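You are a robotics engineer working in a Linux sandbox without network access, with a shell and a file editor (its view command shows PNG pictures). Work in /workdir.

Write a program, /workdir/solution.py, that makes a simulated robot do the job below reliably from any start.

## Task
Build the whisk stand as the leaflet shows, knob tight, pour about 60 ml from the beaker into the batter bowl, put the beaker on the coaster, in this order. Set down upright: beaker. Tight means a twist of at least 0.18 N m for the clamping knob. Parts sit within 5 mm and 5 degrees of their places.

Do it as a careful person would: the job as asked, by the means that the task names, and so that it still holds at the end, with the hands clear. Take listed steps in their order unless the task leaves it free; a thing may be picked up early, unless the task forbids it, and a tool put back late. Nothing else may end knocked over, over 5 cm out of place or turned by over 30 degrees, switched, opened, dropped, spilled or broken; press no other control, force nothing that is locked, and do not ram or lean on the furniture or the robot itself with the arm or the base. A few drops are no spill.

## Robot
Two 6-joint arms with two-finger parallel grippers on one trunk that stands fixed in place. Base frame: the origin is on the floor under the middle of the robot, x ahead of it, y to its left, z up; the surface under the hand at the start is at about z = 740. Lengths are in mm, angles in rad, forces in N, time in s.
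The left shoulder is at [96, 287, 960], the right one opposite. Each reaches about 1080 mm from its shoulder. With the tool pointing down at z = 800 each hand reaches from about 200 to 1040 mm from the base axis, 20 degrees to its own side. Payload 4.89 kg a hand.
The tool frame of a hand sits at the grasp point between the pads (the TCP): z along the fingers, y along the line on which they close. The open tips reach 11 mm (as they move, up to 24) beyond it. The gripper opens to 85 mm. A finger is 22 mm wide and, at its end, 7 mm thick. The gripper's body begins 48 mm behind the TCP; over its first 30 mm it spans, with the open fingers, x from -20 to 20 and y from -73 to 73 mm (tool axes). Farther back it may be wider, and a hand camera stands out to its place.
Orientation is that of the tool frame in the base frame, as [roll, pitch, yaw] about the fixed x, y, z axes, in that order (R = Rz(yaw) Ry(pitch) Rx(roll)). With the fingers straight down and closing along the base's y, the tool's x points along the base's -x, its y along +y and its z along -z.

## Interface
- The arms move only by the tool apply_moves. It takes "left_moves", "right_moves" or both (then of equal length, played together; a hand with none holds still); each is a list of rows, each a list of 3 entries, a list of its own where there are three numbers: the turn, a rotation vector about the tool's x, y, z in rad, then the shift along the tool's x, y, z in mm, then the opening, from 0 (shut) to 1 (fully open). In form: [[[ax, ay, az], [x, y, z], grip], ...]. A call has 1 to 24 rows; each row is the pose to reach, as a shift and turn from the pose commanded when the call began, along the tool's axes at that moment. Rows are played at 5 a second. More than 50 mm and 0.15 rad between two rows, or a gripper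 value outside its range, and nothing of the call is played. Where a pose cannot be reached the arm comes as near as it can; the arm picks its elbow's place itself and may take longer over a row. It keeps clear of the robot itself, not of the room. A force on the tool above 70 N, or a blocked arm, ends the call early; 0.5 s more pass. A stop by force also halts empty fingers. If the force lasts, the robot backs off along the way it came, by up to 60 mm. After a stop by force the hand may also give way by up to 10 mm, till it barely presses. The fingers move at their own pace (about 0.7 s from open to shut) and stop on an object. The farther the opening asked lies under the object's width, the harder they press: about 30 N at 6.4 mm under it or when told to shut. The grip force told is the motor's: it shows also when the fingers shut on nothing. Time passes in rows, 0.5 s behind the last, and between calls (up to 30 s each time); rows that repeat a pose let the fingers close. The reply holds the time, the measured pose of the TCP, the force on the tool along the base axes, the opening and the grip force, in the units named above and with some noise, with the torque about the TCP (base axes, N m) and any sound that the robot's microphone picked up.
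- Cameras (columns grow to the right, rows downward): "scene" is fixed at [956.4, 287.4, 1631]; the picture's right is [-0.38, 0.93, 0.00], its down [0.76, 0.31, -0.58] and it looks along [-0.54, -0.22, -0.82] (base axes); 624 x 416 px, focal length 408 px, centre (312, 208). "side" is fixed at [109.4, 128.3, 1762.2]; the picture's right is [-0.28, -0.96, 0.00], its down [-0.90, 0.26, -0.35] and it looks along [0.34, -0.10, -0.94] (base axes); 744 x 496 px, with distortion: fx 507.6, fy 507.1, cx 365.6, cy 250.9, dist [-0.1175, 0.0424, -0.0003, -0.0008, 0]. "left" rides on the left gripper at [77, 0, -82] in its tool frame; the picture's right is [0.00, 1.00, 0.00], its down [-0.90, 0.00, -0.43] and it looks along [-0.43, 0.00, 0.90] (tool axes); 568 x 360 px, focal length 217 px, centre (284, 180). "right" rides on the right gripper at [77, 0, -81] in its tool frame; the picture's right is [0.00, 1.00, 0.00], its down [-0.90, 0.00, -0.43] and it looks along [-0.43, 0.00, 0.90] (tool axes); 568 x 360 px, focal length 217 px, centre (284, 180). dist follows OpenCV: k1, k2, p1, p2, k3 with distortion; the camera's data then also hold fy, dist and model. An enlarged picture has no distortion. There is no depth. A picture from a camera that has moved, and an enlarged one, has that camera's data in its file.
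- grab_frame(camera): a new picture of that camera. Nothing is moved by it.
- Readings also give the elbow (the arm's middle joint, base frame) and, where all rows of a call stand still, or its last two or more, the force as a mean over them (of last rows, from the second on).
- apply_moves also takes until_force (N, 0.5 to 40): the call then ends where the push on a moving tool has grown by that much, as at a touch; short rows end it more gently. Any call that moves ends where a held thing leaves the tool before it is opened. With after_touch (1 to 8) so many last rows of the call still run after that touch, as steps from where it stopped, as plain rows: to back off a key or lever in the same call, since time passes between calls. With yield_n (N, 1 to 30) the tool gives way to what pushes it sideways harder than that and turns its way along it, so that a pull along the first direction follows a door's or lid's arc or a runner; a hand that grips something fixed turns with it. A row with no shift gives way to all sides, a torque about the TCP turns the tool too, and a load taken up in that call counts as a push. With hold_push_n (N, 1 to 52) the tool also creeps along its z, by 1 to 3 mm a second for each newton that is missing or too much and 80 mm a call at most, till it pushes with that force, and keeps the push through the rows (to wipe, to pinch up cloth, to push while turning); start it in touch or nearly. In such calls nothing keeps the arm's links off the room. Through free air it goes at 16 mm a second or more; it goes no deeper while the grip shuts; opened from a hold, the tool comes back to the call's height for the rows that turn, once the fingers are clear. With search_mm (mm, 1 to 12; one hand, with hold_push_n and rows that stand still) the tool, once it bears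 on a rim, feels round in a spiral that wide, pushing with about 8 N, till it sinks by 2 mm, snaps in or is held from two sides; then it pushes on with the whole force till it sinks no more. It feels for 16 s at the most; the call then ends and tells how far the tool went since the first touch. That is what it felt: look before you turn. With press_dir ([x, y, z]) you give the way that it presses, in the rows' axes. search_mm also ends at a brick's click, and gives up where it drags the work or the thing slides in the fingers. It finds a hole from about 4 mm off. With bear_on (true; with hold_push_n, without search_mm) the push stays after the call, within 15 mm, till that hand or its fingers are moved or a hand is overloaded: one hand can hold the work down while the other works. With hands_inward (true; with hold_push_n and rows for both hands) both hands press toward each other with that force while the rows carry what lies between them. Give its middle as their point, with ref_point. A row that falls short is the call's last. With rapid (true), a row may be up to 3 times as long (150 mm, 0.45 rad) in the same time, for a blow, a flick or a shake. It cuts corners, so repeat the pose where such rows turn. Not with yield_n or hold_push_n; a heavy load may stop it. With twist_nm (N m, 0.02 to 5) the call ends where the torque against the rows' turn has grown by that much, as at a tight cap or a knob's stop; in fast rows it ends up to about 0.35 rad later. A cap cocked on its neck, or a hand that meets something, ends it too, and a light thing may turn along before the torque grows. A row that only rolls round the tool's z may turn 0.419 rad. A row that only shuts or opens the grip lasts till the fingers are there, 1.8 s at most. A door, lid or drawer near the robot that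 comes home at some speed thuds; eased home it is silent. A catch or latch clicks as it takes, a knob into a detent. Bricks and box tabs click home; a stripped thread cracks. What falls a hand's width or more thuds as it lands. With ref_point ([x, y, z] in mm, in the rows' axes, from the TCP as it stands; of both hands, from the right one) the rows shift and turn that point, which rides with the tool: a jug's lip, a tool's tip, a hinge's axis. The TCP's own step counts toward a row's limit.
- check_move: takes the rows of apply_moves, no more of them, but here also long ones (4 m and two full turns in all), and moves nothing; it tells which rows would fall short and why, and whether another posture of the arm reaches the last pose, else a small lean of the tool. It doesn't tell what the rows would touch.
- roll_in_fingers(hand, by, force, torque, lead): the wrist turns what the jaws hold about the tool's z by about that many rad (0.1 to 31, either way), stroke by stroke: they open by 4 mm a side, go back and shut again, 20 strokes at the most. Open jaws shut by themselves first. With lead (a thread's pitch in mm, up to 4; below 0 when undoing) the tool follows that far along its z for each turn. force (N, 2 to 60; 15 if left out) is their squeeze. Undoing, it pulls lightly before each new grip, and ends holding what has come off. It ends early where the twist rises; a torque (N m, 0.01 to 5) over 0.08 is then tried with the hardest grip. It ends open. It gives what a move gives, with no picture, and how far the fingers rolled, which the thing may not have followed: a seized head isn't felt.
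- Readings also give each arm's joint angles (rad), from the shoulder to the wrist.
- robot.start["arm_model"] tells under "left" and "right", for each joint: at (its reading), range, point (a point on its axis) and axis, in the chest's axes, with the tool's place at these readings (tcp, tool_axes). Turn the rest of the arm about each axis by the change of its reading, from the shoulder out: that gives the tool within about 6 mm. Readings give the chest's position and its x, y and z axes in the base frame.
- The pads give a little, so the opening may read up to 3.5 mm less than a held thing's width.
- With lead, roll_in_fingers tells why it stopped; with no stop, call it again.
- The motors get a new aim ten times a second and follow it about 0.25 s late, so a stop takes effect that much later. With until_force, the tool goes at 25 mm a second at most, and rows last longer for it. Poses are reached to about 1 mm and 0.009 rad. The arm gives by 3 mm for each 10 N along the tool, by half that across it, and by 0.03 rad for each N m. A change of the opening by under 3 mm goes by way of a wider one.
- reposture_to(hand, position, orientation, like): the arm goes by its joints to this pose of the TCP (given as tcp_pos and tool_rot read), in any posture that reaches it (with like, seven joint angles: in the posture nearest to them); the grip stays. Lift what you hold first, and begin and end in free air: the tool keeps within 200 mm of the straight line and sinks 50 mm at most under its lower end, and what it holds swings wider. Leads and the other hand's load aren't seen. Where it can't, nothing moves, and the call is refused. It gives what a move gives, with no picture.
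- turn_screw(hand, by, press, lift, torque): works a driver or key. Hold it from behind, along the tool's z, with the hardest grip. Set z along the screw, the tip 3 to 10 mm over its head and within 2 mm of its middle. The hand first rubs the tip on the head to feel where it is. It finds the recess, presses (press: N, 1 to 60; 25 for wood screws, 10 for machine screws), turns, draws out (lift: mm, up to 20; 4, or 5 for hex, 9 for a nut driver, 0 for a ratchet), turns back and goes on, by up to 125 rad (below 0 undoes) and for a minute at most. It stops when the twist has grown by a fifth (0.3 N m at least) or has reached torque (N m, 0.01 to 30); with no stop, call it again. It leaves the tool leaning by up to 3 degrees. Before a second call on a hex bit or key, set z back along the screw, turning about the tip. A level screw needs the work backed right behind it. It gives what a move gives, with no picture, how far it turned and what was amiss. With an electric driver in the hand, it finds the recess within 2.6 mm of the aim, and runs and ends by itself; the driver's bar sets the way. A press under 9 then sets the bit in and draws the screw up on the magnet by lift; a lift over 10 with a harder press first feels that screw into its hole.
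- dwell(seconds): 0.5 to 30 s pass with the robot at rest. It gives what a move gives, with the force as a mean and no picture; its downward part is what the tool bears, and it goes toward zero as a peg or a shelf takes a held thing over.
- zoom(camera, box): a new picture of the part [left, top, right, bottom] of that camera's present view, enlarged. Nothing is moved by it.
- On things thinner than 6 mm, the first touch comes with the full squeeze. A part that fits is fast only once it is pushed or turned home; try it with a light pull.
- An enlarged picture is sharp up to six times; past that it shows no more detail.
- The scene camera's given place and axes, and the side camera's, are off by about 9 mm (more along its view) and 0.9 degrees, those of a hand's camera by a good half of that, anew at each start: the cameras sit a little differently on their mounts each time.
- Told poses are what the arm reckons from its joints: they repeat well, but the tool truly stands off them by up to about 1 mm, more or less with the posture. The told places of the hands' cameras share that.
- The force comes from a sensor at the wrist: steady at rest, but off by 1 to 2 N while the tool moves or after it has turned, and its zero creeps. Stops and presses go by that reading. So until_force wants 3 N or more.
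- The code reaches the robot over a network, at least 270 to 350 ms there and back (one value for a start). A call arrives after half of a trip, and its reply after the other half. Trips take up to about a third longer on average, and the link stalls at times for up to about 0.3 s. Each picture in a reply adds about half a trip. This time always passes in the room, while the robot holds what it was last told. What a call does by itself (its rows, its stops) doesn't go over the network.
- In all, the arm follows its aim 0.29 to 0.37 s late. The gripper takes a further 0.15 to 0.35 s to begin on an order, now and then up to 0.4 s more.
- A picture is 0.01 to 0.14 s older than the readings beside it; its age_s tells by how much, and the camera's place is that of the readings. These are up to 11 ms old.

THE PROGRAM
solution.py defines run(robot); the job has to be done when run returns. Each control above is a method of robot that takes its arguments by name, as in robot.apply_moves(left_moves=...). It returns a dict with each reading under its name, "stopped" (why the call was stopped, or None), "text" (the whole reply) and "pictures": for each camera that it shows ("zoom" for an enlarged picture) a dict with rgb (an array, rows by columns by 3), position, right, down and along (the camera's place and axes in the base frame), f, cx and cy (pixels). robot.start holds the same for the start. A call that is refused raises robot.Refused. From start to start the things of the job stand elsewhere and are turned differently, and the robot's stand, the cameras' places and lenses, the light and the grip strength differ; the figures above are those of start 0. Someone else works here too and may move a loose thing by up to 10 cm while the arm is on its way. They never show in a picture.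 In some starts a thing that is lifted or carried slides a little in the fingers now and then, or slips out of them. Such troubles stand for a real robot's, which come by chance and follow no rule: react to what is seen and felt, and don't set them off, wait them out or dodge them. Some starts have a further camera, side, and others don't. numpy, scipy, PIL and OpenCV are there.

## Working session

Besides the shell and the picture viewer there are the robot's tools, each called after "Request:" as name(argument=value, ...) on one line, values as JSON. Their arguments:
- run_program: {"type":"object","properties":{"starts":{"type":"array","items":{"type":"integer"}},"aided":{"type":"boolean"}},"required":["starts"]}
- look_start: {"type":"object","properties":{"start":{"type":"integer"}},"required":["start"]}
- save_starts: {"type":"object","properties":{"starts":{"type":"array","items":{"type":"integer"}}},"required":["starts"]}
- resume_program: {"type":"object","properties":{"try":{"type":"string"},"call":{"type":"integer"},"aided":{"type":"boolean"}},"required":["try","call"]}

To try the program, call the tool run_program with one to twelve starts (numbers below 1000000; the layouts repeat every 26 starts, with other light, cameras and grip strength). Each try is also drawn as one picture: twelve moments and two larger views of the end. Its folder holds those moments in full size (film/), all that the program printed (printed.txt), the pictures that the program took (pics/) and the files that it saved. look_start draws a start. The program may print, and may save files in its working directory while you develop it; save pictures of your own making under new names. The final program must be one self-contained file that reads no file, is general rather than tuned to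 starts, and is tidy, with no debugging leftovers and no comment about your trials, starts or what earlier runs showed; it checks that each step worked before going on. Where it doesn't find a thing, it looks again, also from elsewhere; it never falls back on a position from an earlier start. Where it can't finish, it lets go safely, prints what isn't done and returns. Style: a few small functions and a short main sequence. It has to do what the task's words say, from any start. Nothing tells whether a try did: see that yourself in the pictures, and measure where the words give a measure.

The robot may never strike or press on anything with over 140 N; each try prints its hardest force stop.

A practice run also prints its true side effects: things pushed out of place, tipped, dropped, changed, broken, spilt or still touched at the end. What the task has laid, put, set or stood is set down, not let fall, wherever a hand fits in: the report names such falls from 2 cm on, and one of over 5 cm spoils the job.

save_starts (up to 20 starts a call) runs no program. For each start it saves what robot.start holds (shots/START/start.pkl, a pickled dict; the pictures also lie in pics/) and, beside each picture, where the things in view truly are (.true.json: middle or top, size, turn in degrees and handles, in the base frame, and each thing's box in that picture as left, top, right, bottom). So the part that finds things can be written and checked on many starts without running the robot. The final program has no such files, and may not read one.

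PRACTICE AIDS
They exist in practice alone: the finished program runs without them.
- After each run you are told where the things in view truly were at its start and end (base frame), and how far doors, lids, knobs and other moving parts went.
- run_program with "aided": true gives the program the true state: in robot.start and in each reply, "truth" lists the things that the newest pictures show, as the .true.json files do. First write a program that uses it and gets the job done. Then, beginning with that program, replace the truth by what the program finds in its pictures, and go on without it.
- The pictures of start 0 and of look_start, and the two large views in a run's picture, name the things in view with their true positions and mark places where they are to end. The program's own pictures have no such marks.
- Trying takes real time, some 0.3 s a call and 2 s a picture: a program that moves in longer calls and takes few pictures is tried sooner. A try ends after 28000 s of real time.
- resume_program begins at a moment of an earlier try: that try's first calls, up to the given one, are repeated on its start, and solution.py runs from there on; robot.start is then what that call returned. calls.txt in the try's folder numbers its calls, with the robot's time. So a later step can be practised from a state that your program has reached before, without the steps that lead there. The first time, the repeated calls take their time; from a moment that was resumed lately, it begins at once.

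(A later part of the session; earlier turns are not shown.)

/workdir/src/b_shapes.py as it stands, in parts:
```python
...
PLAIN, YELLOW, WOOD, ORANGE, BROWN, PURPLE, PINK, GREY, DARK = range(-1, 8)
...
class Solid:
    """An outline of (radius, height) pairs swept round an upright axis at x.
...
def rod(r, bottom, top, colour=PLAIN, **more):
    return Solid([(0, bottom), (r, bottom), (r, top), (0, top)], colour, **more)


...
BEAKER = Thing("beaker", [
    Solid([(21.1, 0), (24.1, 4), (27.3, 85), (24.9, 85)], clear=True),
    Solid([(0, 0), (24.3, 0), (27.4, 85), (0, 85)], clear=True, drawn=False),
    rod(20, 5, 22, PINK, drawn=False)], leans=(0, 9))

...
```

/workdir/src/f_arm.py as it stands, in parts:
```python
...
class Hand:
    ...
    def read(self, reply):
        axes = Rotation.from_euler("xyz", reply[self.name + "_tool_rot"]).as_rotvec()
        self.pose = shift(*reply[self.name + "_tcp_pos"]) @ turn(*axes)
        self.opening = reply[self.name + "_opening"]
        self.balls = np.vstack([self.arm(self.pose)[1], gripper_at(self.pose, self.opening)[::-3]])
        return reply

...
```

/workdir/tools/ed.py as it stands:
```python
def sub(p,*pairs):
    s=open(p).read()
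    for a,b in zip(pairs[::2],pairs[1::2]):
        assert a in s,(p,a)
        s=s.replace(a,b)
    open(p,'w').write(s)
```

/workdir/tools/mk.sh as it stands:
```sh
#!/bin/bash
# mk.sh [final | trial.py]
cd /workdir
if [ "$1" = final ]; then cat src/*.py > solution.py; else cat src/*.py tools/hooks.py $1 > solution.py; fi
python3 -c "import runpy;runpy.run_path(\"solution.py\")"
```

```bash
cd /workdir && cat src/f_arm.py src/g_look.py
```

```text
# ---------------------------------------------------------------- arms

def lost(thing, how="is not where it was"):
    """Forgets where the thing is, or the stand that it is part of."""
    (FOOT if thing.seated else thing).pose = None
    return Trouble(f"the {thing.name} {how}")


class Hand:
    """One arm with its gripper and its camera."""
    UPPER_ARM, FOREARM, ASIDE, WRIST, TOOL = 425, 392, 134, 100, 242

    def __init__(self, robot, name):
        self.robot, self.name, self.side = robot, name, 1 if name == "left" else -1
        self.base = np.add(robot.start["chest position"], robot.start["arm_model"][name]["point"][0])
        self.other = self.held = self.hold = self.pinch = None
        self.grip, self.mount, self.heard = 1.0, np.eye(4), ""
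        self.home = lookout(self, 330, 600, 1230, 0, 0)
        self.parked = self.arm(self.home)[1]
        self.read(robot.start)
        self.wide = View(robot.start["pictures"][name], self)
        self.bracket = inv(self.pose) @ self.wide.told

    def read(self, reply):
        axes = Rotation.from_euler("xyz", reply[self.name + "_tool_rot"]).as_rotvec()
        self.pose = shift(*reply[self.name + "_tcp_pos"]) @ turn(*axes)
        self.opening = reply[self.name + "_opening"]
        self.balls = np.vstack([self.arm(self.pose)[1], gripper_at(self.pose, self.opening)[::-3]])
        return reply

    def play(self, poses, **options):
        """Moves through the poses and gives the last reply."""
        while True:
            poses = between(self.pose, poses[0], 49, 0.149) + poses[1:]
            ways, poses = [inv(self.pose) @ pose for pose in poses[:23]], poses[23:]
            rows = [[rotvec(way).tolist(), way[:3, 3].tolist(), self.grip] for way in ways + ways[-1:]]
            reply = self.read(self.robot.apply_moves(**{self.name + "_moves": rows}, **options))
            self.heard += reply["text"].partition("heard:")[2]
            if self.held and (self.opening < self.pinch.width / 4 or "left the tool" in reply["text"]):
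                thing, self.held = self.held, None
                raise lost(thing, "slipped out")
            if reply["stopped"] or not poses:
                return reply

    def go(self, pose, mm=20, **options):
        return self.play(between(self.pose, pose, mm, 0.1), **options)

    def open_to(self, opening):
        self.grip = min(opening / 85, 1.0)
        return self.play([self.pose])

    def look(self, points=None):
        """A new view, enlarged so that it just shows the points."""
        if points is None:
            return View(self.robot.grab_frame(camera=self.name)["pictures"][self.name], self)
        self.wide.told = self.pose @ self.bracket
        size = np.array(self.wide.free.shape[::-1], float)
        pixels = np.clip(self.wide.project(points)[0], 0, size)
        part = size * np.clip(((np.ptp(pixels, axis=0) + 24) / size).max(), 1 / 5, 0.99)
        corner = np.clip((pixels.min(0) + pixels.max(0) - part) / 2, 0, size - part)
        box = np.r_[corner, corner + part].tolist()
        return View(self.robot.zoom(camera=self.name, box=box)["pictures"]["zoom"], self)

    def posture(self, pose):
        """Swing, reach and height of the wrist, and pitch, roll and twist of the tool."""
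        x, y, height = place(pose, -self.TOOL * UP) - self.base
        reach = np.sqrt(max(x * x + y * y - self.ASIDE ** 2, 0))
        swing = np.arctan2(y, x) + self.side * np.arctan2(self.ASIDE, reach)
        axes = turn(z=-swing) @ pose @ DOWN
        return np.array([swing, reach, height, np.arctan2(axes[0, 2], axes[2, 2]),
                         -np.arcsin(np.clip(axes[1, 2], -1, 1)), np.arctan2(axes[1, 0], axes[1, 1])])

    def pose_of(self, posture):
        swing, reach, height, pitch, roll, twist = posture
        wrist = shift(*self.base) @ turn(z=swing) @ shift(reach, -self.side * self.ASIDE, height)
        return wrist @ turn(y=pitch) @ turn(x=roll) @ turn(z=twist) @ DOWN @ shift(z=self.TOOL)

    def arm(self, pose):
        """How far the joints stay from their limits at that pose, and balls that fill the arm."""
        swing, reach, height, pitch, roll, twist = self.posture(pose)
        out, up = reach - self.WRIST * np.cos(pitch), height + self.WRIST * np.sin(pitch)
        a, b = self.UPPER_ARM, self.FOREARM
        bend = np.arccos(np.clip((out * out + up * up - a * a - b * b) / (2 * a * b), -1, 1))
        lean = np.arctan2(out, up) - np.arctan2(b * np.sin(bend), a + b * np.cos(bend))
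        slack = min(2.2 - abs(swing), 1.8 - abs(lean), bend - 0.2, 2.8 - bend, (reach - 60) / 300,
                    2.9 - abs(lean + bend - pitch - 1.8), 1.35 - abs(roll), 3.0 - abs(twist))
        elbow = a * np.sin(lean), a * np.cos(lean)
        balls = [(t * elbow[0], 138, t * elbow[1], 60) for t in (0, 0.25, 0.5, 0.75, 1)]
        balls += [(out + t * (elbow[0] - out), 7, up + t * (elbow[1] - up), 48) for t in (1, 0.8, 0.6, 0.4, 0.2, 0)]
        balls += [(out + t * (reach - out), self.ASIDE, up + t * (height - up), 64) for t in (-0.15, 1)]
        balls = np.array(balls + [(out, -18, up, 64), (out, 70, up, 52)])
        balls[:, :3] = place(turn(z=swing), balls[:, :3] * [1, -self.side, 1]) + self.base
        return slack, balls


def gripper_at(pose, opening):
    balls = gripper_balls(int(min(opening, 85)))
    return np.c_[place(pose, balls[:, :3]), balls[:, 3]]


def ball_gap(a, b):
    return (norm(a[:, None, :3] - b[:, :3], axis=2) - a[:, 3:] - b[:, 3]).min()


def gaps(balls, but=()):
    """How far the balls stay from the table, from the robot's trunk and from each thing near them."""
    (x, y, z, r), points = balls.T, balls[:, :3]
    found = [z - TABLE_Z - r, np.minimum(np.maximum(x - 160, z - 810), np.hypot(x, y) - 70) - r]
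    for thing in THINGS:
        if thing.pose is not None and thing not in but:
            near = norm(points - thing.centre, axis=1) < thing.radius + r + 40
            if near.any():
                found.append(thing.distance(thing.pose, points[near]) - r[near])
    return np.array([gap.min() for gap in found])


def strain(hand, pose, opening, but=()):
    """How awkward and cramped a pose is; infinite where it is out of reach or touches something."""
    slack, arm = hand.arm(pose)
    if slack < 0.05:
        return np.inf
    gripper = gripper_at(pose, opening)
    room = np.r_[gaps(np.vstack([arm, gripper]), but), ball_gap(arm[:10], gripper[-14:]),
                 ball_gap(np.vstack([arm, gripper[-14:]]), hand.other.parked) / 4 - 15]
    if room.min() < 1:
        return np.inf
    return 0.3 / min(slack, 0.8) + np.maximum(4 / room - 0.1, 0).sum() + 1 + pose[2, 2]


def room_at(hand, pose):
    """The least gap round the arm and its load; below 0 where the pose is out of reach."""
    slack, arm = hand.arm(pose)
    if slack < 0:
        return -100
    gripper = gripper_at(pose, max(hand.opening, 85 * hand.grip))
    balls = np.vstack([arm, gripper])
    if hand.held:
        skin = place(pose @ hand.hold, hand.held.skin[::3])
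        balls = np.vstack([balls, np.c_[skin, np.zeros(len(skin))]])
    return min(*gaps(balls, [hand.held]), ball_gap(balls[::2], hand.other.balls) - 30,
               ball_gap(arm[:10], gripper[-14:]) + 20)


def sweeps(hand, start, end, arch):
    """Arched ways across: the one that is easiest for the joints or those that keep the beaker upright."""
    a, b = hand.posture(start), hand.posture(end)
    span, bulge = abs(b - a), np.array([0, 500 - (a[1] + b[1]) / 2, 400, 0, 0, 0]) * arch / 400
    length = norm([span[0] * max(a[1], b[1]) + hand.TOOL * norm(span[3:5]), *(span + 3 * abs(bulge))[1:3]])
    yaw = rotvec(end @ inv(start))[2]
    for yaw in (yaw, yaw - np.copysign(2 * np.pi, yaw)) if hand.held is BEAKER else (0,):
        count = max(norm([span[0] + span[5], *span[3:5]]) / 0.07, abs(yaw) / 0.05, length / (15 if yaw else 22))
        parts = np.linspace(0, 1, int(count) + 2)[1:-1]
        poses = [hand.pose_of(a + t * (b - a) + 4 * t * (1 - t) * bulge) for t in parts]
        if hand.held is BEAKER:
            poses = [shift(*place(pose, -hand.TOOL * UP)) @ turn(z=t * yaw) @ turn(*rotvec(start)) @ shift(z=hand.TOOL)
                     for t, pose in zip(parts, poses)]
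        yield poses + [end]


def headroom(hand, pose):
    """How far the hand can go straight up from the pose."""
    need = min(room_at(hand, pose), 8) - 4
    return next((z for z in range(0, 400, 20) if room_at(hand, shift(z=z + 20) @ pose) < need), 400)


def route(hand, goal):
    """The lowest clear way to the goal: up, across and down."""
    def clear(pose):
        need = min(room - 3 + norm((pose - end)[:2, 3]) / 8 for room, end in zip(rooms, ends))
        return room_at(hand, pose) > (min(need, 10) if tight else 25)

    ends = hand.pose, goal
    rooms, rises = [max(room_at(hand, end), 0) for end in ends], [headroom(hand, end) for end in ends]
    lowest = 780 if norm((goal - hand.pose)[:2, 3]) < 170 else 930
    for tight, arch, height in itertools.product((False, True), (0, 100, 250), range(lowest, 1300, 50)):
        tops = [shift(z=np.clip(height - end[2, 3], 0, rise)) @ end for end, rise in zip(ends, rises)]
        for across in sweeps(hand, *tops, arch):
            if all(map(clear, across[::-5] + across)):
                legs = between(hand.pose, tops[0], 22, 1), across, between(tops[1], goal, 22, 1)
                stops = [hand.pose] + [pose for leg in legs for pose in leg[1::2] + leg[-1:]]
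                return [pose for a, b in itertools.pairwise(stops) for pose in between(a, b, 48, 0.145)]
    raise Trouble(f"the {hand.name} arm finds no clear way")


def travel(hand, goal):
    stopped = hand.play(route(hand, goal))["stopped"]
    if stopped or norm((hand.pose - goal)[:3, 3]) > 15:
        raise Trouble(f"the {hand.name} arm fell short ({stopped})")


def lookout(hand, x, y, z, yaw, tilt):
    """The tool's pose with its camera at that place, mirrored for the right hand."""
    return shift(x, hand.side * y, z) @ turn(z=-hand.side * rad(yaw)) @ turn(y=-rad(tilt)) @ DOWN @ shift(-77, 0, 81)


def park(hand):
    """Swings the arm out to its side; a load keeps its lean."""
    home = hand.pose_of(np.r_[hand.posture(hand.home)[:3], hand.posture(hand.pose if hand.held else hand.home)[3:]])
    if norm((hand.pose - home)[:3, 3]) > 20:
        travel(hand, home)


# ---------------------------------------------------------------- looking

LOOKOUTS = [(300, 40, 1200, 0, 5), (520, 30, 1190, -90, -15), (720, 200, 1220, -140, 5),
            (680, 330, 1220, 0, -15), (540, 500, 1200, 90, 10), (360, 300, 1200, 20, -20)]


def tour(hands, raised=0):
    """Views of the whole table by each free hand in turn."""
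    views = []
    for hand in (hand for hand in hands if not hand.held):
        park(hand.other)
        hand.grip = 1.0
        for spot in LOOKOUTS:
            with contextlib.suppress(Trouble):
                travel(hand, shift(z=raised) @ lookout(hand, *spot))
                views.append(hand.look())
    return views


def find(things, views):
    """Seeks the things; those that the views don't show are left without a pose."""
    cues = Cues(views)
    BARE_SPOTS[:] = cues.bare_spots()
    for thing in things:
        thing.pose = None
    for thing in sorted(THINGS, key=things.__contains__):
        if thing in things:
            score, pose = search(thing, views, cues)
            if score > (0.22 if thing is HOLDER else 0.32):
                thing.pose = pose
                thing.pose = best_fit(thing, views, thing.slack, shift(*thing.centre), 12 * (thing in PARTS))
        if thing.pose is not None and thing is not BOARD:
            cues.strike(thing)


def first_calibration(hands, views):
    """Takes for the foot the guess that the cameras' mounts can be fitted to best."""
    trials = []
    for guess in guesses(FOOT, Cues(views, high=(1170, 640, TABLE_Z + 70)))[:5]:
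        FOOT.pose, hands[0].mount, hands[1].mount = guess, np.eye(4), np.eye(4)
        calibrate(hands, [FOOT], views, (16, 12, 9, 6, 4, 3, 2))
        trials.append((likeness(FOOT, FOOT.pose, views), [hand.mount for hand in hands]))
        if trials[-1][0] > 0.55:
            break
    hands[0].mount, hands[1].mount = max(trials, key=lambda trial: trial[0])[1]


def survey(hands):
    views = tour(hands)
    first_calibration(hands, views)
    find(THINGS, views)
    flat = [thing for thing in (BOARD, FOOT, REST) if thing.pose is not None]
    if BOARD in flat:
        BOARD.pose[2, 3] = TABLE_Z + 0.2
    calibrate(hands, flat, views, (4, 3, 2, 2))
    for thing in THINGS:
        if thing.pose is not None and thing not in flat:
            thing.pose = fit(thing, thing.pose, views, thing.slack, (3, 2))
    missing = [thing for thing in THINGS if thing.pose is None]
    if missing:
        find(missing, views + tour(hands[::-1], 80))


def seek(hands, needed, raised):
    """Looks round again where a needed thing is lost, for it and for all that has moved."""
    missing = [thing for thing in needed if thing.pose is None]
    if missing:
        views = tour(sorted(hands, key=lambda hand: -norm(hand.pose - hand.home)), raised)
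        find([thing for thing in THINGS if not (thing.seated or holder(hands, thing))
              and (thing.pose is None or likeness(thing, thing.pose, views) < LIKE_ENOUGH)], views)
    for thing in missing:
        if thing.pose is None:
            raise Trouble(f"the {thing.name} is not to be seen")
        if thing in SMALL:
            tell_way_up(hands, thing)
    for thing in SEATS if FOOT in missing else ():
        thing.pose = seat(thing) if thing.seated else thing.pose


def close_view(hand, thing):
    return hand.look(place(thing.pose, thing.skin))


def examine(hand, thing, pose):
    """Close views of the thing from both sides of a pose of the tool."""
    park(hand.other)
    hand.grip, views, across = 1.0, [], unit(pose[:3, 1] * [1, 1, 0])
    heights = range(60, 300 if pose[2, 2] < -0.85 else 180, 40)
    for side in (-across, across):
        spots = (shift(*far * side + z * UP) @ pose @ shift(z=-40) for far in (80, 40, 0) for z in heights)
        travel(hand, next((spot for spot in spots if room_at(hand, spot) > 26), shift(z=50) @ pose))
        views.append(close_view(hand, thing))
    return views


def overhead(hands, thing, height):
    """The hand and the pose that stand most easily that high over the thing's middle."""
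    poses = [shift(*thing.centre + height * UP) @ turn(z=heading) @ DOWN for heading in around(8)]
    return min(itertools.product(hands, poses), key=lambda way: strain(*way, 0, [thing]))


def best_fit(thing, views, slack, frame, tries=0, starts=()):
    """The fit that begins at the thing's pose, unless a try a little off it or another start is clearly better."""
    nudges = np.random.default_rng(1).normal(size=(tries, 6)) * np.minimum(slack, (5, 5, 5, *[5 / thing.radius] * 3))
    starts = [*starts, *(frame @ step(nudge) @ inv(frame) @ thing.pose for nudge in nudges)]
    score = functools.partial(likeness, thing, views=views)
    rough = sorted((fit(thing, start, views, slack, (7, 4, 2.5), frame) for start in starts), key=score)
    poses = [fit(thing, start, views, slack, (3, 2, 1.2, 0.8), frame) for start in [thing.pose] + rough[-4:]]
    return max(poses, key=lambda pose: score(pose) + 0.04 * (pose is poses[0]))


def refit(thing, views, slack=None, starts=()):
    """Corrects the thing's pose, if the last view shows it about there."""
    pose = best_fit(thing, views, slack or thing.slack, shift(*thing.centre), 12, starts)
    if likeness(thing, pose, views[-1:]) < LIKE_ENOUGH:
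        raise lost(thing)
    thing.pose = pose


def tumbles(thing):
    """Other ways in which a small thing may lie at its place."""
    leans = np.r_[0, np.outer(rad([30, 60, 90, 180]), np.exp(1j * around(12))).ravel()]
    spins = rotvec(upright(thing.pose))[2] + rad([0, 30] if thing.fold else [0])
    return [shift(*thing.centre) @ turn(lean.real, lean.imag) @ turn(z=spin) @ shift(*-thing.middle)
            for lean in leans for spin in spins if thing in SMALL]


def tell_way_up(hands, thing):
    """Sees from close by how a thing lies that is too small to tell from afar."""
    hand, pose = overhead(hands, thing, 60)
    refit(thing, examine(hand, thing, pose), starts=tumbles(thing))
```

```bash
cd /workdir && cat src/h_grip.py src/i_build.py
```

```text
# ---------------------------------------------------------------- gripping

Grip = collections.namedtuple("Grip", "pose width depth cost")

# Where the pads meet a thing, its width there, how far the tips reach past that point, and in degrees the
# fingers' tilts off its axis and their twists; the costly ones serve to free a thing or to turn it over.
Pinch = collections.namedtuple("Pinch", "point width depth tilts cost twists", defaults=[(0, 180)])
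PINCHES = {
    COLUMN: [Pinch((0, 0, 129), 14, 7, [0], 0, [0]), Pinch((0, 0, 78), 20, 2.5, [45, 60], 0.3),
             Pinch((0, 0, 55), 20, 4, [60, 75], 1), Pinch((0, 0, 90), 20, 6, [90], 1)],
    BOWL: [Pinch((0, 70.5, 64), 4.4, 11, [0], 0)],
    ARM: [Pinch((-3, 0, 11), 34, 7, [0], 0, [0]), Pinch((-45, 0, 11), 24, 7, [0], 0.7, [0]),
          Pinch((0, 0, 13), 34, 4, [20, 40], 1), Pinch((-55, 0, 13), 24, 4, [20, 40], 1.5)],
    KNOB: [Pinch((0, 0, 18), 31, 8, [0], 0, [0]), Pinch((0, 0, 18), 31, 6, [25, 40, 55], 0.3),
           Pinch((0, 0, 20), 31, 4, [0, 25, 40], 2),
           Pinch((0, 0, 18), 31, 6, [80], 3), Pinch((0, 0, 11), 31, 5, [125, 140], 3),
           Pinch((0, 0, 12.5), 25, 5, [90], 4, [-90, 90]), Pinch((0, 0, 16), 31, 4, [180], 6, [0])],
    WHISK: [Pinch((0, 0, 135), 51.8, 9, [0], 0, [0]), Pinch((0, 0, 136), 51.8, 6, [30, 45, 60, 75], 0.3),
            Pinch((0, 0, 136), 51.8, 15, [90], 0.3), Pinch((0, 0, 79), 12.6, 8, [90], 3)],
    MOTOR: [Pinch((0, 0, 56), 48, 15, [45, 60, 75, 90], 0), Pinch((0, 0, 105), 22, 4, [0], 3, [0]),
            Pinch((0, 0, 85), 46, 10, [45, 90], 3), Pinch((0, 0, 28), 48, 10, [90, 125], 4)],
    BATTERY: [Pinch((0, 0, 26), 46.6, 12, [0, 25, 45], 0), Pinch((0, 0, 22), 46.6, 14, [65, 90], 0.3),
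              Pinch((0, 0, 20), 46.6, 12, [125, 140], 3), Pinch((0, 0, 20), 46.6, 12, [180], 6, [0]),
              Pinch((0, 0, 21.5), 43, 10, [90], 6, [-90, 90])],
    BEAKER: [Pinch((0, 0, 62), 53, 20, [52, 60], 0, [0])]}


def grips(thing):
    """The ways to hold a thing, as poses of the tool in its frame."""
    sky = np.arctan2(thing.pose[2, 1], thing.pose[2, 0])
    headings = around(max(thing.fold, 2)) if thing in (COLUMN, ARM) else sky + around(24)
    for point, width, depth, tilts, cost, twists in PINCHES[thing]:
        for heading, tilt, twist in itertools.product(headings, rad(tilts), rad(twists)):
            lean = turn(x=-0.18) if thing is BOWL else turn(y=-tilt)
            spot = shift(*point) @ turn(z=heading) if thing is ARM else turn(z=heading) @ shift(*point)
            seen_end_on = twist > 0 and thing in (COLUMN, MOTOR)
            tool = spot @ lean @ turn(z=twist) @ DOWN @ shift(z=depth - tip_z(width))
            yield Grip(tool, width, depth, cost + seen_end_on)


def pick_cost(hand, thing, grip):
    """The cost of taking the thing so, and the opening to come with."""
    pose = thing.pose @ grip.pose
    if pose[2, 2] > -0.3:
        return np.inf, 0
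    shut = strain(hand, pose, grip.width, [thing])
    best, failures = (np.inf, 0), sum(norm((pose - failed)[:3, :3]) < 0.45 for failed in thing.failed)
    for spare in (26, 16, 9) if shut < np.inf else ():
        opening = grip.width + spare
        way = max(strain(hand, shift(z=z) @ pose, opening, [] if z else [thing]) for z in (0, 18, 50))
        best = min(best, (grip.cost + 2 * failures + max(shut, way) + 10 / spare, opening))
    return best


def choose(hands, thing, plan, limit=np.inf):
    """The best hand, grip and opening, counting the cost of what plan(hand, grip) does after the pick."""
    picks = [(*pick_cost(hand, thing, grip), hand, grip) for hand in hands for grip in grips(thing)]
    least, best = limit, None
    for cost, opening, hand, grip in sorted(picks, key=lambda pick: pick[0]):
        total = cost + plan(hand, grip)[0] if cost + 0.5 < least else np.inf
        if total < least:
            least, best = total, (hand, grip, opening)
    return best


def facing(grip):
    """The heading of the fingers round the thing's axis."""
    return np.arctan2(grip.pose[1, 2], grip.pose[0, 2])


def pads(grip):
    """Where the pads meet the thing, in the tool's frame."""
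    return shift(z=tip_z(grip.width) - grip.depth)


def holder(hands, thing):
    return next((hand for hand in hands if hand.held is thing), None)


def present_grip(hand):
    return hand.pinch._replace(pose=inv(hand.hold))


def grasp(hand, thing, grip, opening, views):
    hand.grip = min(opening / 85, 1.0)
    travel(hand, shift(z=45) @ thing.pose @ grip.pose)
    refit(thing, views + [close_view(hand, thing)])
    if hand.go(thing.pose @ grip.pose, until_force=8)["stopped"]:
        raise lost(thing, "is blocked by something")
    hand.open_to(0)
    if not max(grip.width - 5, 1.1) < hand.opening < grip.width + 4:
        hand.open_to(opening)
        raise lost(thing, "was missed")
    hold = inv(hand.pose) @ thing.pose
    hand.held, hand.hold = thing, shift(y=(inv(grip.pose) - hold)[1, 3]) @ hold
    hand.pinch, hand.heard = grip, ""


def fetch(hands, thing, plan):
    """Picks the thing up, unless it is held already; gives the hand and what is planned for it."""
    hand = holder(hands, thing)
    if not hand:
        choice = choose(hands, thing, plan)
        if not choice:
            raise lost(thing, "cannot be taken")
        hand, grip, opening = choice
        aim = thing.pose @ grip.pose
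        views = examine(hand, thing, aim)
        refit(thing, views, starts=tumbles(thing))
        if norm(rotvec(inv(aim) @ thing.pose @ grip.pose) * [1, 1, 0.5]) > 0.35:
            raise Trouble(f"the {thing.name} has turned")
        thing.failed.append(aim)
        grasp(hand, thing, grip, opening, views)
        taken_from, thing.failed = thing.pose, []
        hand.go(shift(z=30) @ hand.pose, 6)
        check_hold(hand)
        if shaky(hand):
            set_down(hand, taken_from)
            raise Trouble(f"the {thing.name} slid in the fingers")
    cost, way = plan(hand, present_grip(hand))
    if cost == np.inf:
        raise Trouble(f"there is no room for the {thing.name} as it is held")
    return hand, way


def check_hold(hand):
    """Sees how the thing sits in the fingers now, and gives the view of it."""
    thing, frame = hand.held, hand.pose @ pads(hand.pinch)
    thing.pose = hand.pose @ hand.hold
    slack, sunk = RIM_HELD if thing is BOWL else PINCHED, [shift(z=-drop) @ thing.pose for drop in range(0, 45, 5)]
    views = [hand.look(np.vstack([place(pose, thing.skin) for pose in sunk[:5]]))]
    firm = best_fit(thing, views, FIRM, frame)
    slid = best_fit(thing, views, slack, frame, 50, sunk)
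    thing.pose = slid if likeness(thing, slid, views) > 1.25 * likeness(thing, firm, views) else firm
    hand.hold = inv(hand.pose) @ thing.pose
    return views[0]


def shaky(hand):
    """Whether the held thing has slid too far to work with."""
    slide, core = hand.pinch.pose @ hand.hold, (hand.pinch.pose @ pads(hand.pinch))[2, 3] * UP
    farthest, steepest = (3, 0.08) if hand.held is KNOB else (10, 0.25)
    return norm(place(slide, core) - core) > farthest or angle(slide[:3, 2], UP) > steepest


def carry(hand, goal):
    """Takes the held thing to the goal and gives a view of it there."""
    park(hand.other)
    travel(hand, goal)
    view = check_hold(hand)
    if shaky(hand):
        raise Trouble(f"the {hand.held.name} slid in the fingers")
    return view


def set_down(hand, pose):
    """Lowers the held thing until it rests at about that pose, and lets go."""
    thing = hand.held
    x, y, z = place(pose - hand.pose @ hand.hold, thing.middle)
    hand.go(shift(x, y) @ hand.pose, until_force=8)
    hand.go(shift(z=z - 25) @ hand.pose, 3, until_force=4)
    release(hand)
    thing.pose = pose


def release(hand):
    """Opens the fingers and draws them off upward."""
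    hand.held.pose, hand.held, hand.pinch = hand.pose @ hand.hold, None, present_grip(hand)
    hand.open_to(hand.pinch.width + 20)
    hand.go(shift(z=55) @ hand.pose)


# ---------------------------------------------------------------- building the stand

# What each part rests on and where, how high up on the part that is, how deep it goes in,
# and how far short of that a light push may leave it.
Seat = collections.namedtuple("Seat", "base point height depth proud")
SEATS = {
    COLUMN: Seat(FOOT, (SOCKET_X, 0, 16), 0, 36, 5), BOWL: Seat(FOOT, (SEAT_X, 0, 16), 0, 8, 8),
    ARM: Seat(COLUMN, (0, 0, 120), 0, 30, 5), KNOB: Seat(ARM, (0, 0, 10), -10, 10, 9),
    WHISK: Seat(ARM, (RING_X, 0, 20), 122, 122, 5), MOTOR: Seat(WHISK, (0, 0, 144), 0, 12, 7),
    BATTERY: Seat(MOTOR, (0, 0, 100), 0, 12, 7), BEAKER: Seat(COASTER, (0, 0, 8), 0, 10, 8)}
KNOB_PITCH, KNOB_TORQUE, PAD_GIVE = 1.25, 0.3, 2


def seat(thing, above=0):
    base, point, height, *_ = SEATS[thing]
    return upright(base.pose @ shift(*point)) @ shift(z=above - height)


def plan_seat(thing, hand, grip):
    """The cost and the best heading of the thing at its seat."""
    too_low = grip.pose[2, 3] < SEATS[thing].height or abs(grip.pose[2, 1]) > 0.7
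    if too_low or angle(grip.pose[:3, 2], -UP) > (0.15 if thing is KNOB else 1.9):
        return np.inf, 0
    return min((strain(hand, seat(thing) @ turn(z=heading) @ grip.pose, grip.width + 20, [thing]), heading)
               for heading in around(thing.fold or 12))


def free_spots(hand, thing):
    """A few bare places for the thing, near and roomy ones first."""
    spots = []
    for spot, room in sorted(BARE_SPOTS, key=lambda bare: norm(bare[0] - hand.base) - 5 * bare[1]):
        wanted = len(spots) < 6 and room > thing.radius and all(norm(spot - other) > 55 for other in spots)
        if wanted and gaps(np.array([[*spot, 90]]), [thing, BOARD])[1:].min() > 0:
            spots.append(spot)
    return spots


def plan_aside(thing, hand, grip):
    """The cost of putting the thing on a bare place, as near upright as the grip allows, and its pose there."""
    def cost(frame):
        from_behind = [turn(z=np.pi)] if thing is KNOB and lean else []
        return max(strain(hand, frame @ way @ resting @ grip.pose, grip.width + 20, [thing])
                   for way in [shift(), shift(z=100), *from_behind])

    tilt = angle(grip.pose[:3, 2], -UP) * (thing in PARTS)
    lean = 180 if tilt > 2.7 else 87 if tilt > 1.2 or thing is WHISK else 0
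    attitude = turn(y=rad(lean)) @ turn(z=-facing(grip)) @ shift(*-thing.middle)
    resting = shift(z=-place(attitude, thing.skin)[:, 2].min()) @ attitude
    frames = [shift(*spot) @ turn(z=heading) for spot in free_spots(hand, thing) for heading in around(12)]
    return min([(cost(frame), frame @ resting) for frame in frames], key=lambda way: way[0], default=(np.inf, None))


def put_aside(hands, thing):
    hand, goal = fetch(hands, thing, functools.partial(plan_aside, thing))
    park(hand.other)
    travel(hand, shift(z=40) @ goal @ inv(hand.hold))
    set_down(hand, goal)


def apart(a, b):
    return a.distance(a.pose, place(b.pose, b.skin)).min()


def make_room(hands, thing, plan):
    """Puts aside what is held in vain, a whisk that rests on the work, and whatever hinders taking the thing."""
    for hand in hands:
        if hand.held and (hand.held is not thing or shaky(hand) or plan(hand, present_grip(hand))[0] == np.inf):
            put_aside(hands, hand.held)
    loose = [part for part in PARTS if part.pose is not None and not part.seated]
    if WHISK in loose and thing is not WHISK and min(apart(thing, WHISK), apart(FOOT, WHISK)) < 4:
        put_aside(hands, WHISK)
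    for limit in (7, 10, 14, 20):
        if holder(hands, thing) or choose(hands, thing, plan, limit):
            return
        for part in sorted(loose, key=functools.partial(apart, thing)):
            if apart(thing, part) < 80 and choose(hands, part, functools.partial(plan_aside, part)):
                put_aside(hands, part)
                break


def vantage(hand):
    """A pose near the held thing's seat from which the camera sees that seat past the thing."""
    thing = hand.held
    base, depth = SEATS[thing].base, SEATS[thing].depth
    mouth = place(seat(thing, depth + 2), [(20 * np.cos(a), 20 * np.sin(a), 0) for a in around(12)])
    over = seat(thing, depth + 32) @ inv(hand.hold)

    def cost(pose):
        thing.pose, hand.wide.told = pose @ hand.hold, pose @ hand.bracket
        u, v = (hand.wide.project(mouth)[0] / hand.wide.centre).T
        seen = (abs(u - 1) < 0.9) & (abs(v - 0.6) < 0.55) & base.shows(base.pose, mouth, hand.wide.pose[:3, 3])
        return norm(pose - over) / 100 - 5 * seen.mean() + strain(hand, pose, hand.opening, [thing])

    offsets = [(r * np.cos(a), r * np.sin(a)) for r in (40, 70, 120) for a in around(8)]
    poses = sorted((shift(*offset) @ over for offset in offsets), key=cost)
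    return next((pose for pose in poses if room_at(hand, pose) > 15), over)


def align(hand):
    """Brings the held thing just over its seat, looking at both on the way."""
    thing = hand.held
    base, depth = SEATS[thing].base, SEATS[thing].depth
    carry(hand, vantage(hand))
    refit(base, [close_view(hand, base)], SETTLED)
    hand.go(seat(thing, depth + 25) @ inv(hand.hold))
    check_hold(hand)
    hand.go(seat(thing, depth + 4) @ inv(hand.hold), 10, until_force=8)


def lower(hand, force):
    """Lowers the held thing until it bears with that force; gives its height over its seat."""
    def height():
        return (hand.pose @ hand.hold - seat(hand.held))[2, 3]

    hand.go(shift(z=-height() - 6 - force / 3) @ hand.pose, 3, until_force=force)
    return 0 if "snap" in hand.heard else height()


def insert(hand):
    proud = SEATS[hand.held].proud
    if lower(hand, 8) > proud:
        hand.play([hand.pose], hold_push_n=10, search_mm=5, press_dir=(-hand.pose[2, :3]).tolist())
        if lower(hand, 5) > proud + 1:
            raise Trouble(f"the {hand.held.name} does not go in")


def tighten(hand):
    """Screws the held knob down; one that jams early is undone again."""
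    rolled = 0
    for _ in range(5):
        reply = hand.read(hand.robot.roll_in_fingers(hand=hand.name, by=25, lead=KNOB_PITCH, torque=KNOB_TORQUE))
        rolled += reply["fingers rolled"]
        if reply["stopped"]:
            break
    if rolled < 15 or "torque" not in str(reply["stopped"]):
        hand.read(hand.robot.roll_in_fingers(hand=hand.name, by=-min(rolled + 3, 31), lead=-KNOB_PITCH))
        raise Trouble("the knob does not screw down")
    ARM.pose = seat(ARM)


def press_home(hand, thing):
    """Presses on the thing's top with shut fingers."""
    pose = overhead([hand], thing, thing.middle[2] + tip_z(0))[1]
    travel(hand, shift(z=40) @ pose)
    hand.open_to(0)
    hand.go(shift(z=-25) @ pose, 3, until_force=42)
    hand.go(shift(z=55) @ hand.pose)


def check_seat(hand, thing):
    """Looks whether the thing sits in its place; the bowl is slid to the middle of its ring."""
    thing.pose = seat(thing)
    for _ in range(4):
        views = examine(hand, thing, thing.pose @ hand.pinch.pose)
        refit(thing, views, FREE if thing is ARM else FLAT)
        miss = (seat(thing) - thing.pose)[:3, 3]
        if thing is not BOWL or norm(miss[:2]) < 2:
            break
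        grasp(hand, thing, hand.pinch, hand.pinch.width + 20, views)
        hand.go(shift(*miss[:2] + PAD_GIVE * unit(miss[:2])) @ hand.pose, 2)
        release(hand)
        thing.pose = upright(thing.pose)
    if abs(miss[2]) > 5 or norm(miss[:2]) > {BOWL: 4.5, BEAKER: 15}.get(thing, 8):
        raise Trouble(f"the {thing.name} sits {norm(miss):.0f} mm off")
    thing.seated = True


def mount(thing, hands):
    plan = functools.partial(plan_seat, thing)
    make_room(hands, thing, plan)
    hand, heading = fetch(hands, thing, plan)
    hand.hold = hand.hold @ turn(z=-heading)
    align(hand)
    insert(hand)
    if thing is KNOB:
        tighten(hand)
    if thing in (MOTOR, BATTERY):
        lower(hand, 28)
    release(hand)
    if thing in (MOTOR, BATTERY) and "snap" not in hand.heard:
        press_home(hand, thing)
    check_seat(hand, thing)
```

```bash
cd /workdir && cat src/j_pour.py src/z_main.py; cat tmp/s1.py; cat tmp/t1.py; cat tmp/both.sh
```

```text
# ---------------------------------------------------------------- pouring

POUR_ML, ML_PER_MM = 60, 1.5
# The batter is thick: what stays in the beaker, as a level, depends on how far it is tipped.
STAYING_LEVELS, TILTS = (17.5, 24, 30.5, 47), rad((108, 102, 96, 84))


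def pouring(plan, tilt):
    """The beaker's pose, tipped that far with its lip over the bowl."""
    bearing, aim, spin = plan
    lip = shift(-50, 0, 75.5 + np.interp(tilt, rad([0, 20, 65]), [105, 100, 55]))
    return seat(BOWL) @ turn(z=bearing) @ lip @ turn(z=aim) @ turn(y=tilt) @ shift(-26, 0, -85) @ turn(z=spin)


def plan_pour(known, hand, grip):
    """The cost, the side from which the beaker is tipped, the way that it points and how the hand holds it."""
    def cost(plan):
        worst = 0
        for tilt in rad([108, 0, 55, 30, 80]):
            worst = max(worst, strain(hand, pouring(plan, tilt) @ tool, grip.width, [BEAKER]))
            skin = np.pad(place(pouring(plan, tilt), BEAKER.skin[:150]), ((0, 0), (0, 1)))
            room = gaps(skin, [BEAKER]).min() if worst < np.inf else 0
            if room < 6:
                return np.inf
            worst = max(worst, 25 / room)
        return worst

    tool, key = turn(z=-facing(grip)) @ grip.pose, (hand, *grip.pose[2].round(2))
    if key not in known:
        plans = itertools.product(rad(range(-75, 76, 15)), rad(range(-80, 81, 20)), rad([-65, -55, 55, 65]))
        known[key] = *min((cost(plan), plan) for plan in plans), plan_seat(BEAKER, hand, grip)[0]
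    tipping, (bearing, aim, spin), setting_down = known[key]
    return tipping + setting_down, (bearing, aim, spin - facing(grip))


def level(view):
    """The height at which the batter's even colour ends on the near wall of the beaker; thin marks don't count."""
    eye = place(inv(BEAKER.pose), view.pose[:3, 3])
    heights, bearings = np.arange(8, 84, 0.5)[:, None], np.linspace(-0.6, 0.6, 25)
    spokes = np.exp(1j * (np.arctan2(eye[1], eye[0]) + bearings)) * (22 + heights / 30)
    jump = 0
    for slant in range(-12, 13, 2):
        wall = place(BEAKER.pose, np.dstack([spokes.real, spokes.imag, heights + slant * bearings]))
        shade = median_filter(np.log(sample(view.rgb, view.project(wall)[0]) + 15), (25, 1, 1), mode="nearest")
        sharp, lasting = shade[9:-5] - shade[5:-9], shade[14:] - shade[:-14]
        jump = np.maximum(jump, norm(np.median([sharp, lasting], axis=2), axis=2).min(0))
    first = np.argmax(jump > min(0.05, 0.6 * jump.max()))
    return heights[7 + first + np.argmax(jump[first:first + 12]), 0]


def flatten_coaster(hands):
    """Pushes a coaster that rocks on the board's edge a little farther onto the board."""
    at = place(inv(BOARD.pose), COASTER.centre)[:2]
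    way = BOARD.pose[:2, :2] @ (np.clip(at, [-350, -140], [350, 140]) - at)
    if 11 < norm(way) < 42:
        frame = shift(*COASTER.pose[:2, 3], TABLE_Z + 3 + tip_z(40)) @ turn(z=np.arctan2(way[1], way[0]))
        ways = [(hand, frame @ shift(-62) @ turn(z=flip) @ DOWN) for hand in hands for flip in around(2)]
        hand, pose = min(ways, key=lambda way: strain(*way, 40))
        before = COASTER.centre
        refit(COASTER, examine(hand, COASTER, pose))
        hand.grip, pose = 40 / 85, shift(*(COASTER.centre - before)[:2]) @ pose
        travel(hand, shift(z=30) @ pose)
        hand.go(pose, until_force=8)
        hand.go(shift(*way + 11 * unit(way)) @ hand.pose, 3, until_force=8)
        hand.go(shift(*-5 * unit(way), 55) @ hand.pose)
        COASTER.pose = shift(*COASTER.centre[:2] + way, TABLE_Z + 8)


def pour(hands):
    planner = functools.partial(plan_pour, {})
    make_room(hands, BEAKER, planner)
    hand, plan = fetch(hands, BEAKER, planner)
    now = level(carry(hand, pouring(plan, 0) @ inv(hand.hold)))
    BEAKER.full = BEAKER.full or now
    aim = wanted = BEAKER.full - POUR_ML / ML_PER_MM
    for _ in range(3):
        if now > wanted + 5:
            tilts = np.linspace(0, np.interp(aim, STAYING_LEVELS, TILTS), 21)
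            poses = [pouring(plan, tilt) @ inv(hand.hold) for tilt in tilts]
            hand.play(poses[1:])
            hand.robot.dwell(seconds=5)
            reached = min(range(len(poses)), key=lambda k: norm(rotvec(inv(hand.pose) @ poses[k])))
            hand.play(poses[reached::-1])
            now = level(check_hold(hand))
            aim -= (now - wanted) / 2
    print(f"About {(BEAKER.full - now) * ML_PER_MM:.0f} ml are poured.")
    if now > wanted + 8:
        raise Trouble("too little has come out")


# ---------------------------------------------------------------- the job

# Each step's name, its action and the things that it needs.
STEPS = [
    ("look round", survey, []),
    *((f"fit the {part.name}", functools.partial(mount, part), [FOOT, part])
      for part in (COLUMN, BOWL, ARM, KNOB, WHISK, MOTOR, BATTERY)),
    ("lay the coaster flat", flatten_coaster, [FOOT, BOARD, COASTER]),
    ("pour", pour, [FOOT, BEAKER, COASTER]),
    ("put the beaker on the coaster", functools.partial(mount, BEAKER), [FOOT, BEAKER, COASTER])]


def attempt(hands, action, needed):
    """Tries the action a few times, backing off and looking round between the tries."""
    for tried in range(8):
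        try:
            seek(hands, needed, 40 * (tried % 3))
            action(hands)
            return True
        except (Trouble, hands[0].robot.Refused) as trouble:
            print(f"Trouble: {trouble}.")
            back_off(hands)
    return False


def back_off(hands):
    for hand in hands:
        with contextlib.suppress(Trouble):
            if hand.pose[2, 3] < 1000 or room_at(hand, hand.pose) < 25:
                hand.go(shift(z=max(50, 1000 - hand.pose[2, 3])) @ hand.pose, until_force=25)


def withdraw(hands):
    """Puts down what is still held and takes the hands clear."""
    for hand in hands:
        with contextlib.suppress(Trouble):
            if hand.held:
                put_aside(hands, hand.held)
        with contextlib.suppress(Trouble):
            if hand.held:
                set_down(hand, shift(z=TABLE_Z - hand.pose[2, 3]) @ hand.pose @ hand.hold)
            park(hand)


def run(robot):
    hands = Hand(robot, "right"), Hand(robot, "left")
    hands[0].other, hands[1].other = hands[::-1]
    steps = list(STEPS)
    while steps and attempt(hands, *steps[0][1:]):
        steps.pop(0)
    if holder(hands, BEAKER) and attempt(hands, *steps[-1][1:]):
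        steps.pop()
    withdraw(hands)
    print("Not done: " + ", ".join(name for name, *_ in steps) if steps else "Done.")
exec(open('/workdir/tools/dev.py').read())
run=sys.argv[1];s=run.split('start')[1]
P=pics(run)[:12];H={h:FakeHand(h) for h in('right','left')};V=mkviews(P,H)
def tour(*a): return V
survey(list(H.values()))
for t in THINGS: print(t.name,None if t.pose is None else (t.centre.round(),round(np.degrees(angle(t.pose[:3,2],UP))),round(likeness(t,t.pose,V),2),round(tint(t,t.pose,V),2)))
pickle.dump(({h:H[h].mount for h in H},{t.name:t.pose for t in THINGS}),open(f'/workdir/tmp/found{s}.pkl','wb'))
pickle.dump(list(BARE_SPOTS),open(f'/workdir/tmp/spots{s}.pkl','wb'))
exec(open('/workdir/tools/dev.py').read())
cv2.setNumThreads(1)
for s in sys.argv[1:]:
    P=pickle.load(open(sorted(glob.glob(f'runs/00[5789]_start{s}/views.pkl'))[0],'rb'))[:12]
    H={h:FakeHand(h) for h in('right','left')};V=mkviews(P,H);T=truth(s)
    for t in THINGS:t.pose=None
    t0=time.time();tour=lambda *a:V
    survey(list(H.values()));print(s,six(H['right'].mount),six(H['left'].mount),round(time.time()-t0,1))
    out=''
    for t in THINGS:
        g=T.get(NAMES[t.name])
        if t.pose is None: out+=' %s NONE'%t.name;continue
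        e=norm(t.centre-g['centre']) if g and t not in(LEAFLET,HOLDER) else 0;dt=abs(np.degrees(angle(t.pose[:3,2],UP))-g['tilt']) if g and t is not LEAFLET else 0
        out+=' %s %.2f%s'%(t.name[-5:],likeness(t,t.pose,V),'(%.0f,%.0f)!!'%(e,dt) if e>3 or dt>4 else '')
    print(out,flush=True)
    pickle.dump(({h:H[h].mount for h in H},{t.name:t.pose for t in THINGS}),open(f'tmp/found{s}.pkl','wb'))
python3 $1 0 1 2 3 4 6 7 9 > tmp/o1.txt 2>&1 & python3 $1 10 11 12 13 16 17 18 19 > tmp/o2.txt 2>&1; wait; cat tmp/o1.txt tmp/o2.txt
```

```bash
cd /workdir && cp -r src /tmp/src_029 && (bash tmp/both.sh tmp/t1.py | grep -o 'eaker [0-9.]*[^ ]*\|[a-z]* NONE' | tr '\n' ' '); echo; python3 - <<'E'
exec(open('tools/ed.py').read())
sub('src/b_shapes.py','Solid([(21.1, 0), (24.1, 4), (27.3, 85), (24.9, 85)], clear=True)','Solid([(21.3, 0.3), (24.3, 4), (27.3, 85), (24.6, 85.5), (23.4, 5.5)], clear=True)','rod(20, 5, 22, PINK, drawn=False)','rod(22, 5, 24, PINK, drawn=False)')
E
grep -n -A4 '^BEAKER' src/b_shapes.py; tools/mk.sh
```

```text
eaker 0.61(3,0)!! eaker 0.52 eaker 0.55 eaker 0.51 eaker 0.56 eaker 0.56 eaker 0.53(3,1)!! eaker 0.57 eaker 0.55 eaker 0.54 eaker 0.57 eaker 0.58 eaker 0.52 eaker 0.48 eaker 0.57(3,1)!! eaker 0.56 
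205:BEAKER = Thing("beaker", [
206-    Solid([(21.3, 0.3), (24.3, 4), (27.3, 85), (24.6, 85.5), (23.4, 5.5)], clear=True),
207-    Solid([(0, 0), (24.3, 0), (27.4, 85), (0, 85)], clear=True, drawn=False),
208-    rod(22, 5, 24, PINK, drawn=False)], leans=(0, 9))
209-
```

```bash
cd /workdir && (bash tmp/both.sh tmp/t1.py | grep -o 'eaker [0-9.]*[^ ]*\|[a-z]* NONE' | tr '\n' ' '); echo; for s in 20 21 22 23 24 25 35 39; do python3 tmp/s1.py 028_start$s | grep 'beaker\|None'; done
```

```text
eaker 0.61(3,1)!! eaker 0.54 eaker 0.58 eaker 0.51 eaker 0.57 eaker 0.57 eaker 0.53 eaker 0.57 eaker 0.56 eaker 0.53 eaker 0.59 eaker 0.59 eaker 0.53 eaker 0.50 eaker 0.57 eaker 0.56 
Still running in the background as job /tmp/bash_jobs.1000/0f3ea7939ad2 (pid 8134).
```

```bash
cat /tmp/bash_jobs.1000/0f3ea7939ad2/stdout; cat /tmp/bash_jobs.1000/0f3ea7939ad2/stderr; ps aux --sort=-%cpu | head -5
```

```text
eaker 0.61(3,1)!! eaker 0.54 eaker 0.58 eaker 0.51 eaker 0.57 eaker 0.57 eaker 0.53 eaker 0.57 eaker 0.56 eaker 0.53 eaker 0.59 eaker 0.59 eaker 0.53 eaker 0.50 eaker 0.57 eaker 0.56 
beaker (array([237., 200., 785.]), 1, np.float64(0.54), 1)
beaker (array([641., 387., 792.]), 1, np.float64(0.57), 1)
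beaker (array([409., 438., 793.]), 1, np.float64(0.55), np.float64(0.97))
beaker (array([449., 304., 793.]), 1, np.float64(0.54), np.float64(0.85))
beaker (array([298., 284., 793.]), 0, np.float64(0.56), np.float64(0.97))
beaker (array([310., 274., 792.]), 0, np.float64(0.51), 1)
USER       PID %CPU %MEM    VSZ   RSS TTY      STAT START   TIME COMMAND
root       676  0.5  0.0      0     0 ?        I    02:03   3:03 [kdamond.0]
root         1  0.4  0.3  66804 14144 ?        S<Ll 02:03   2:22 /process_api --firecracker-init --addr 0.0.0.0:2024 --max-ws-buffer-size 32768 --block-local-connections --log-vsock-port 5002 --control-vsock-port 5001 --listen-vsock-port 2024 --tcp-readiness-only --auth-required
```

```bash
cd /workdir && kill -- -$(cat /tmp/bash_jobs.1000/0f3ea7939ad2/pid); tools/mk.sh final && awk 'length>120' solution.py; wc solution.py; python3 -m pyflakes solution.py 2>&1 | head; grep -n 'open(\|pickle\|truth' solution.py
```

```text
 1449  9106 68923 solution.py
python3.13: No module named pyflakes
```

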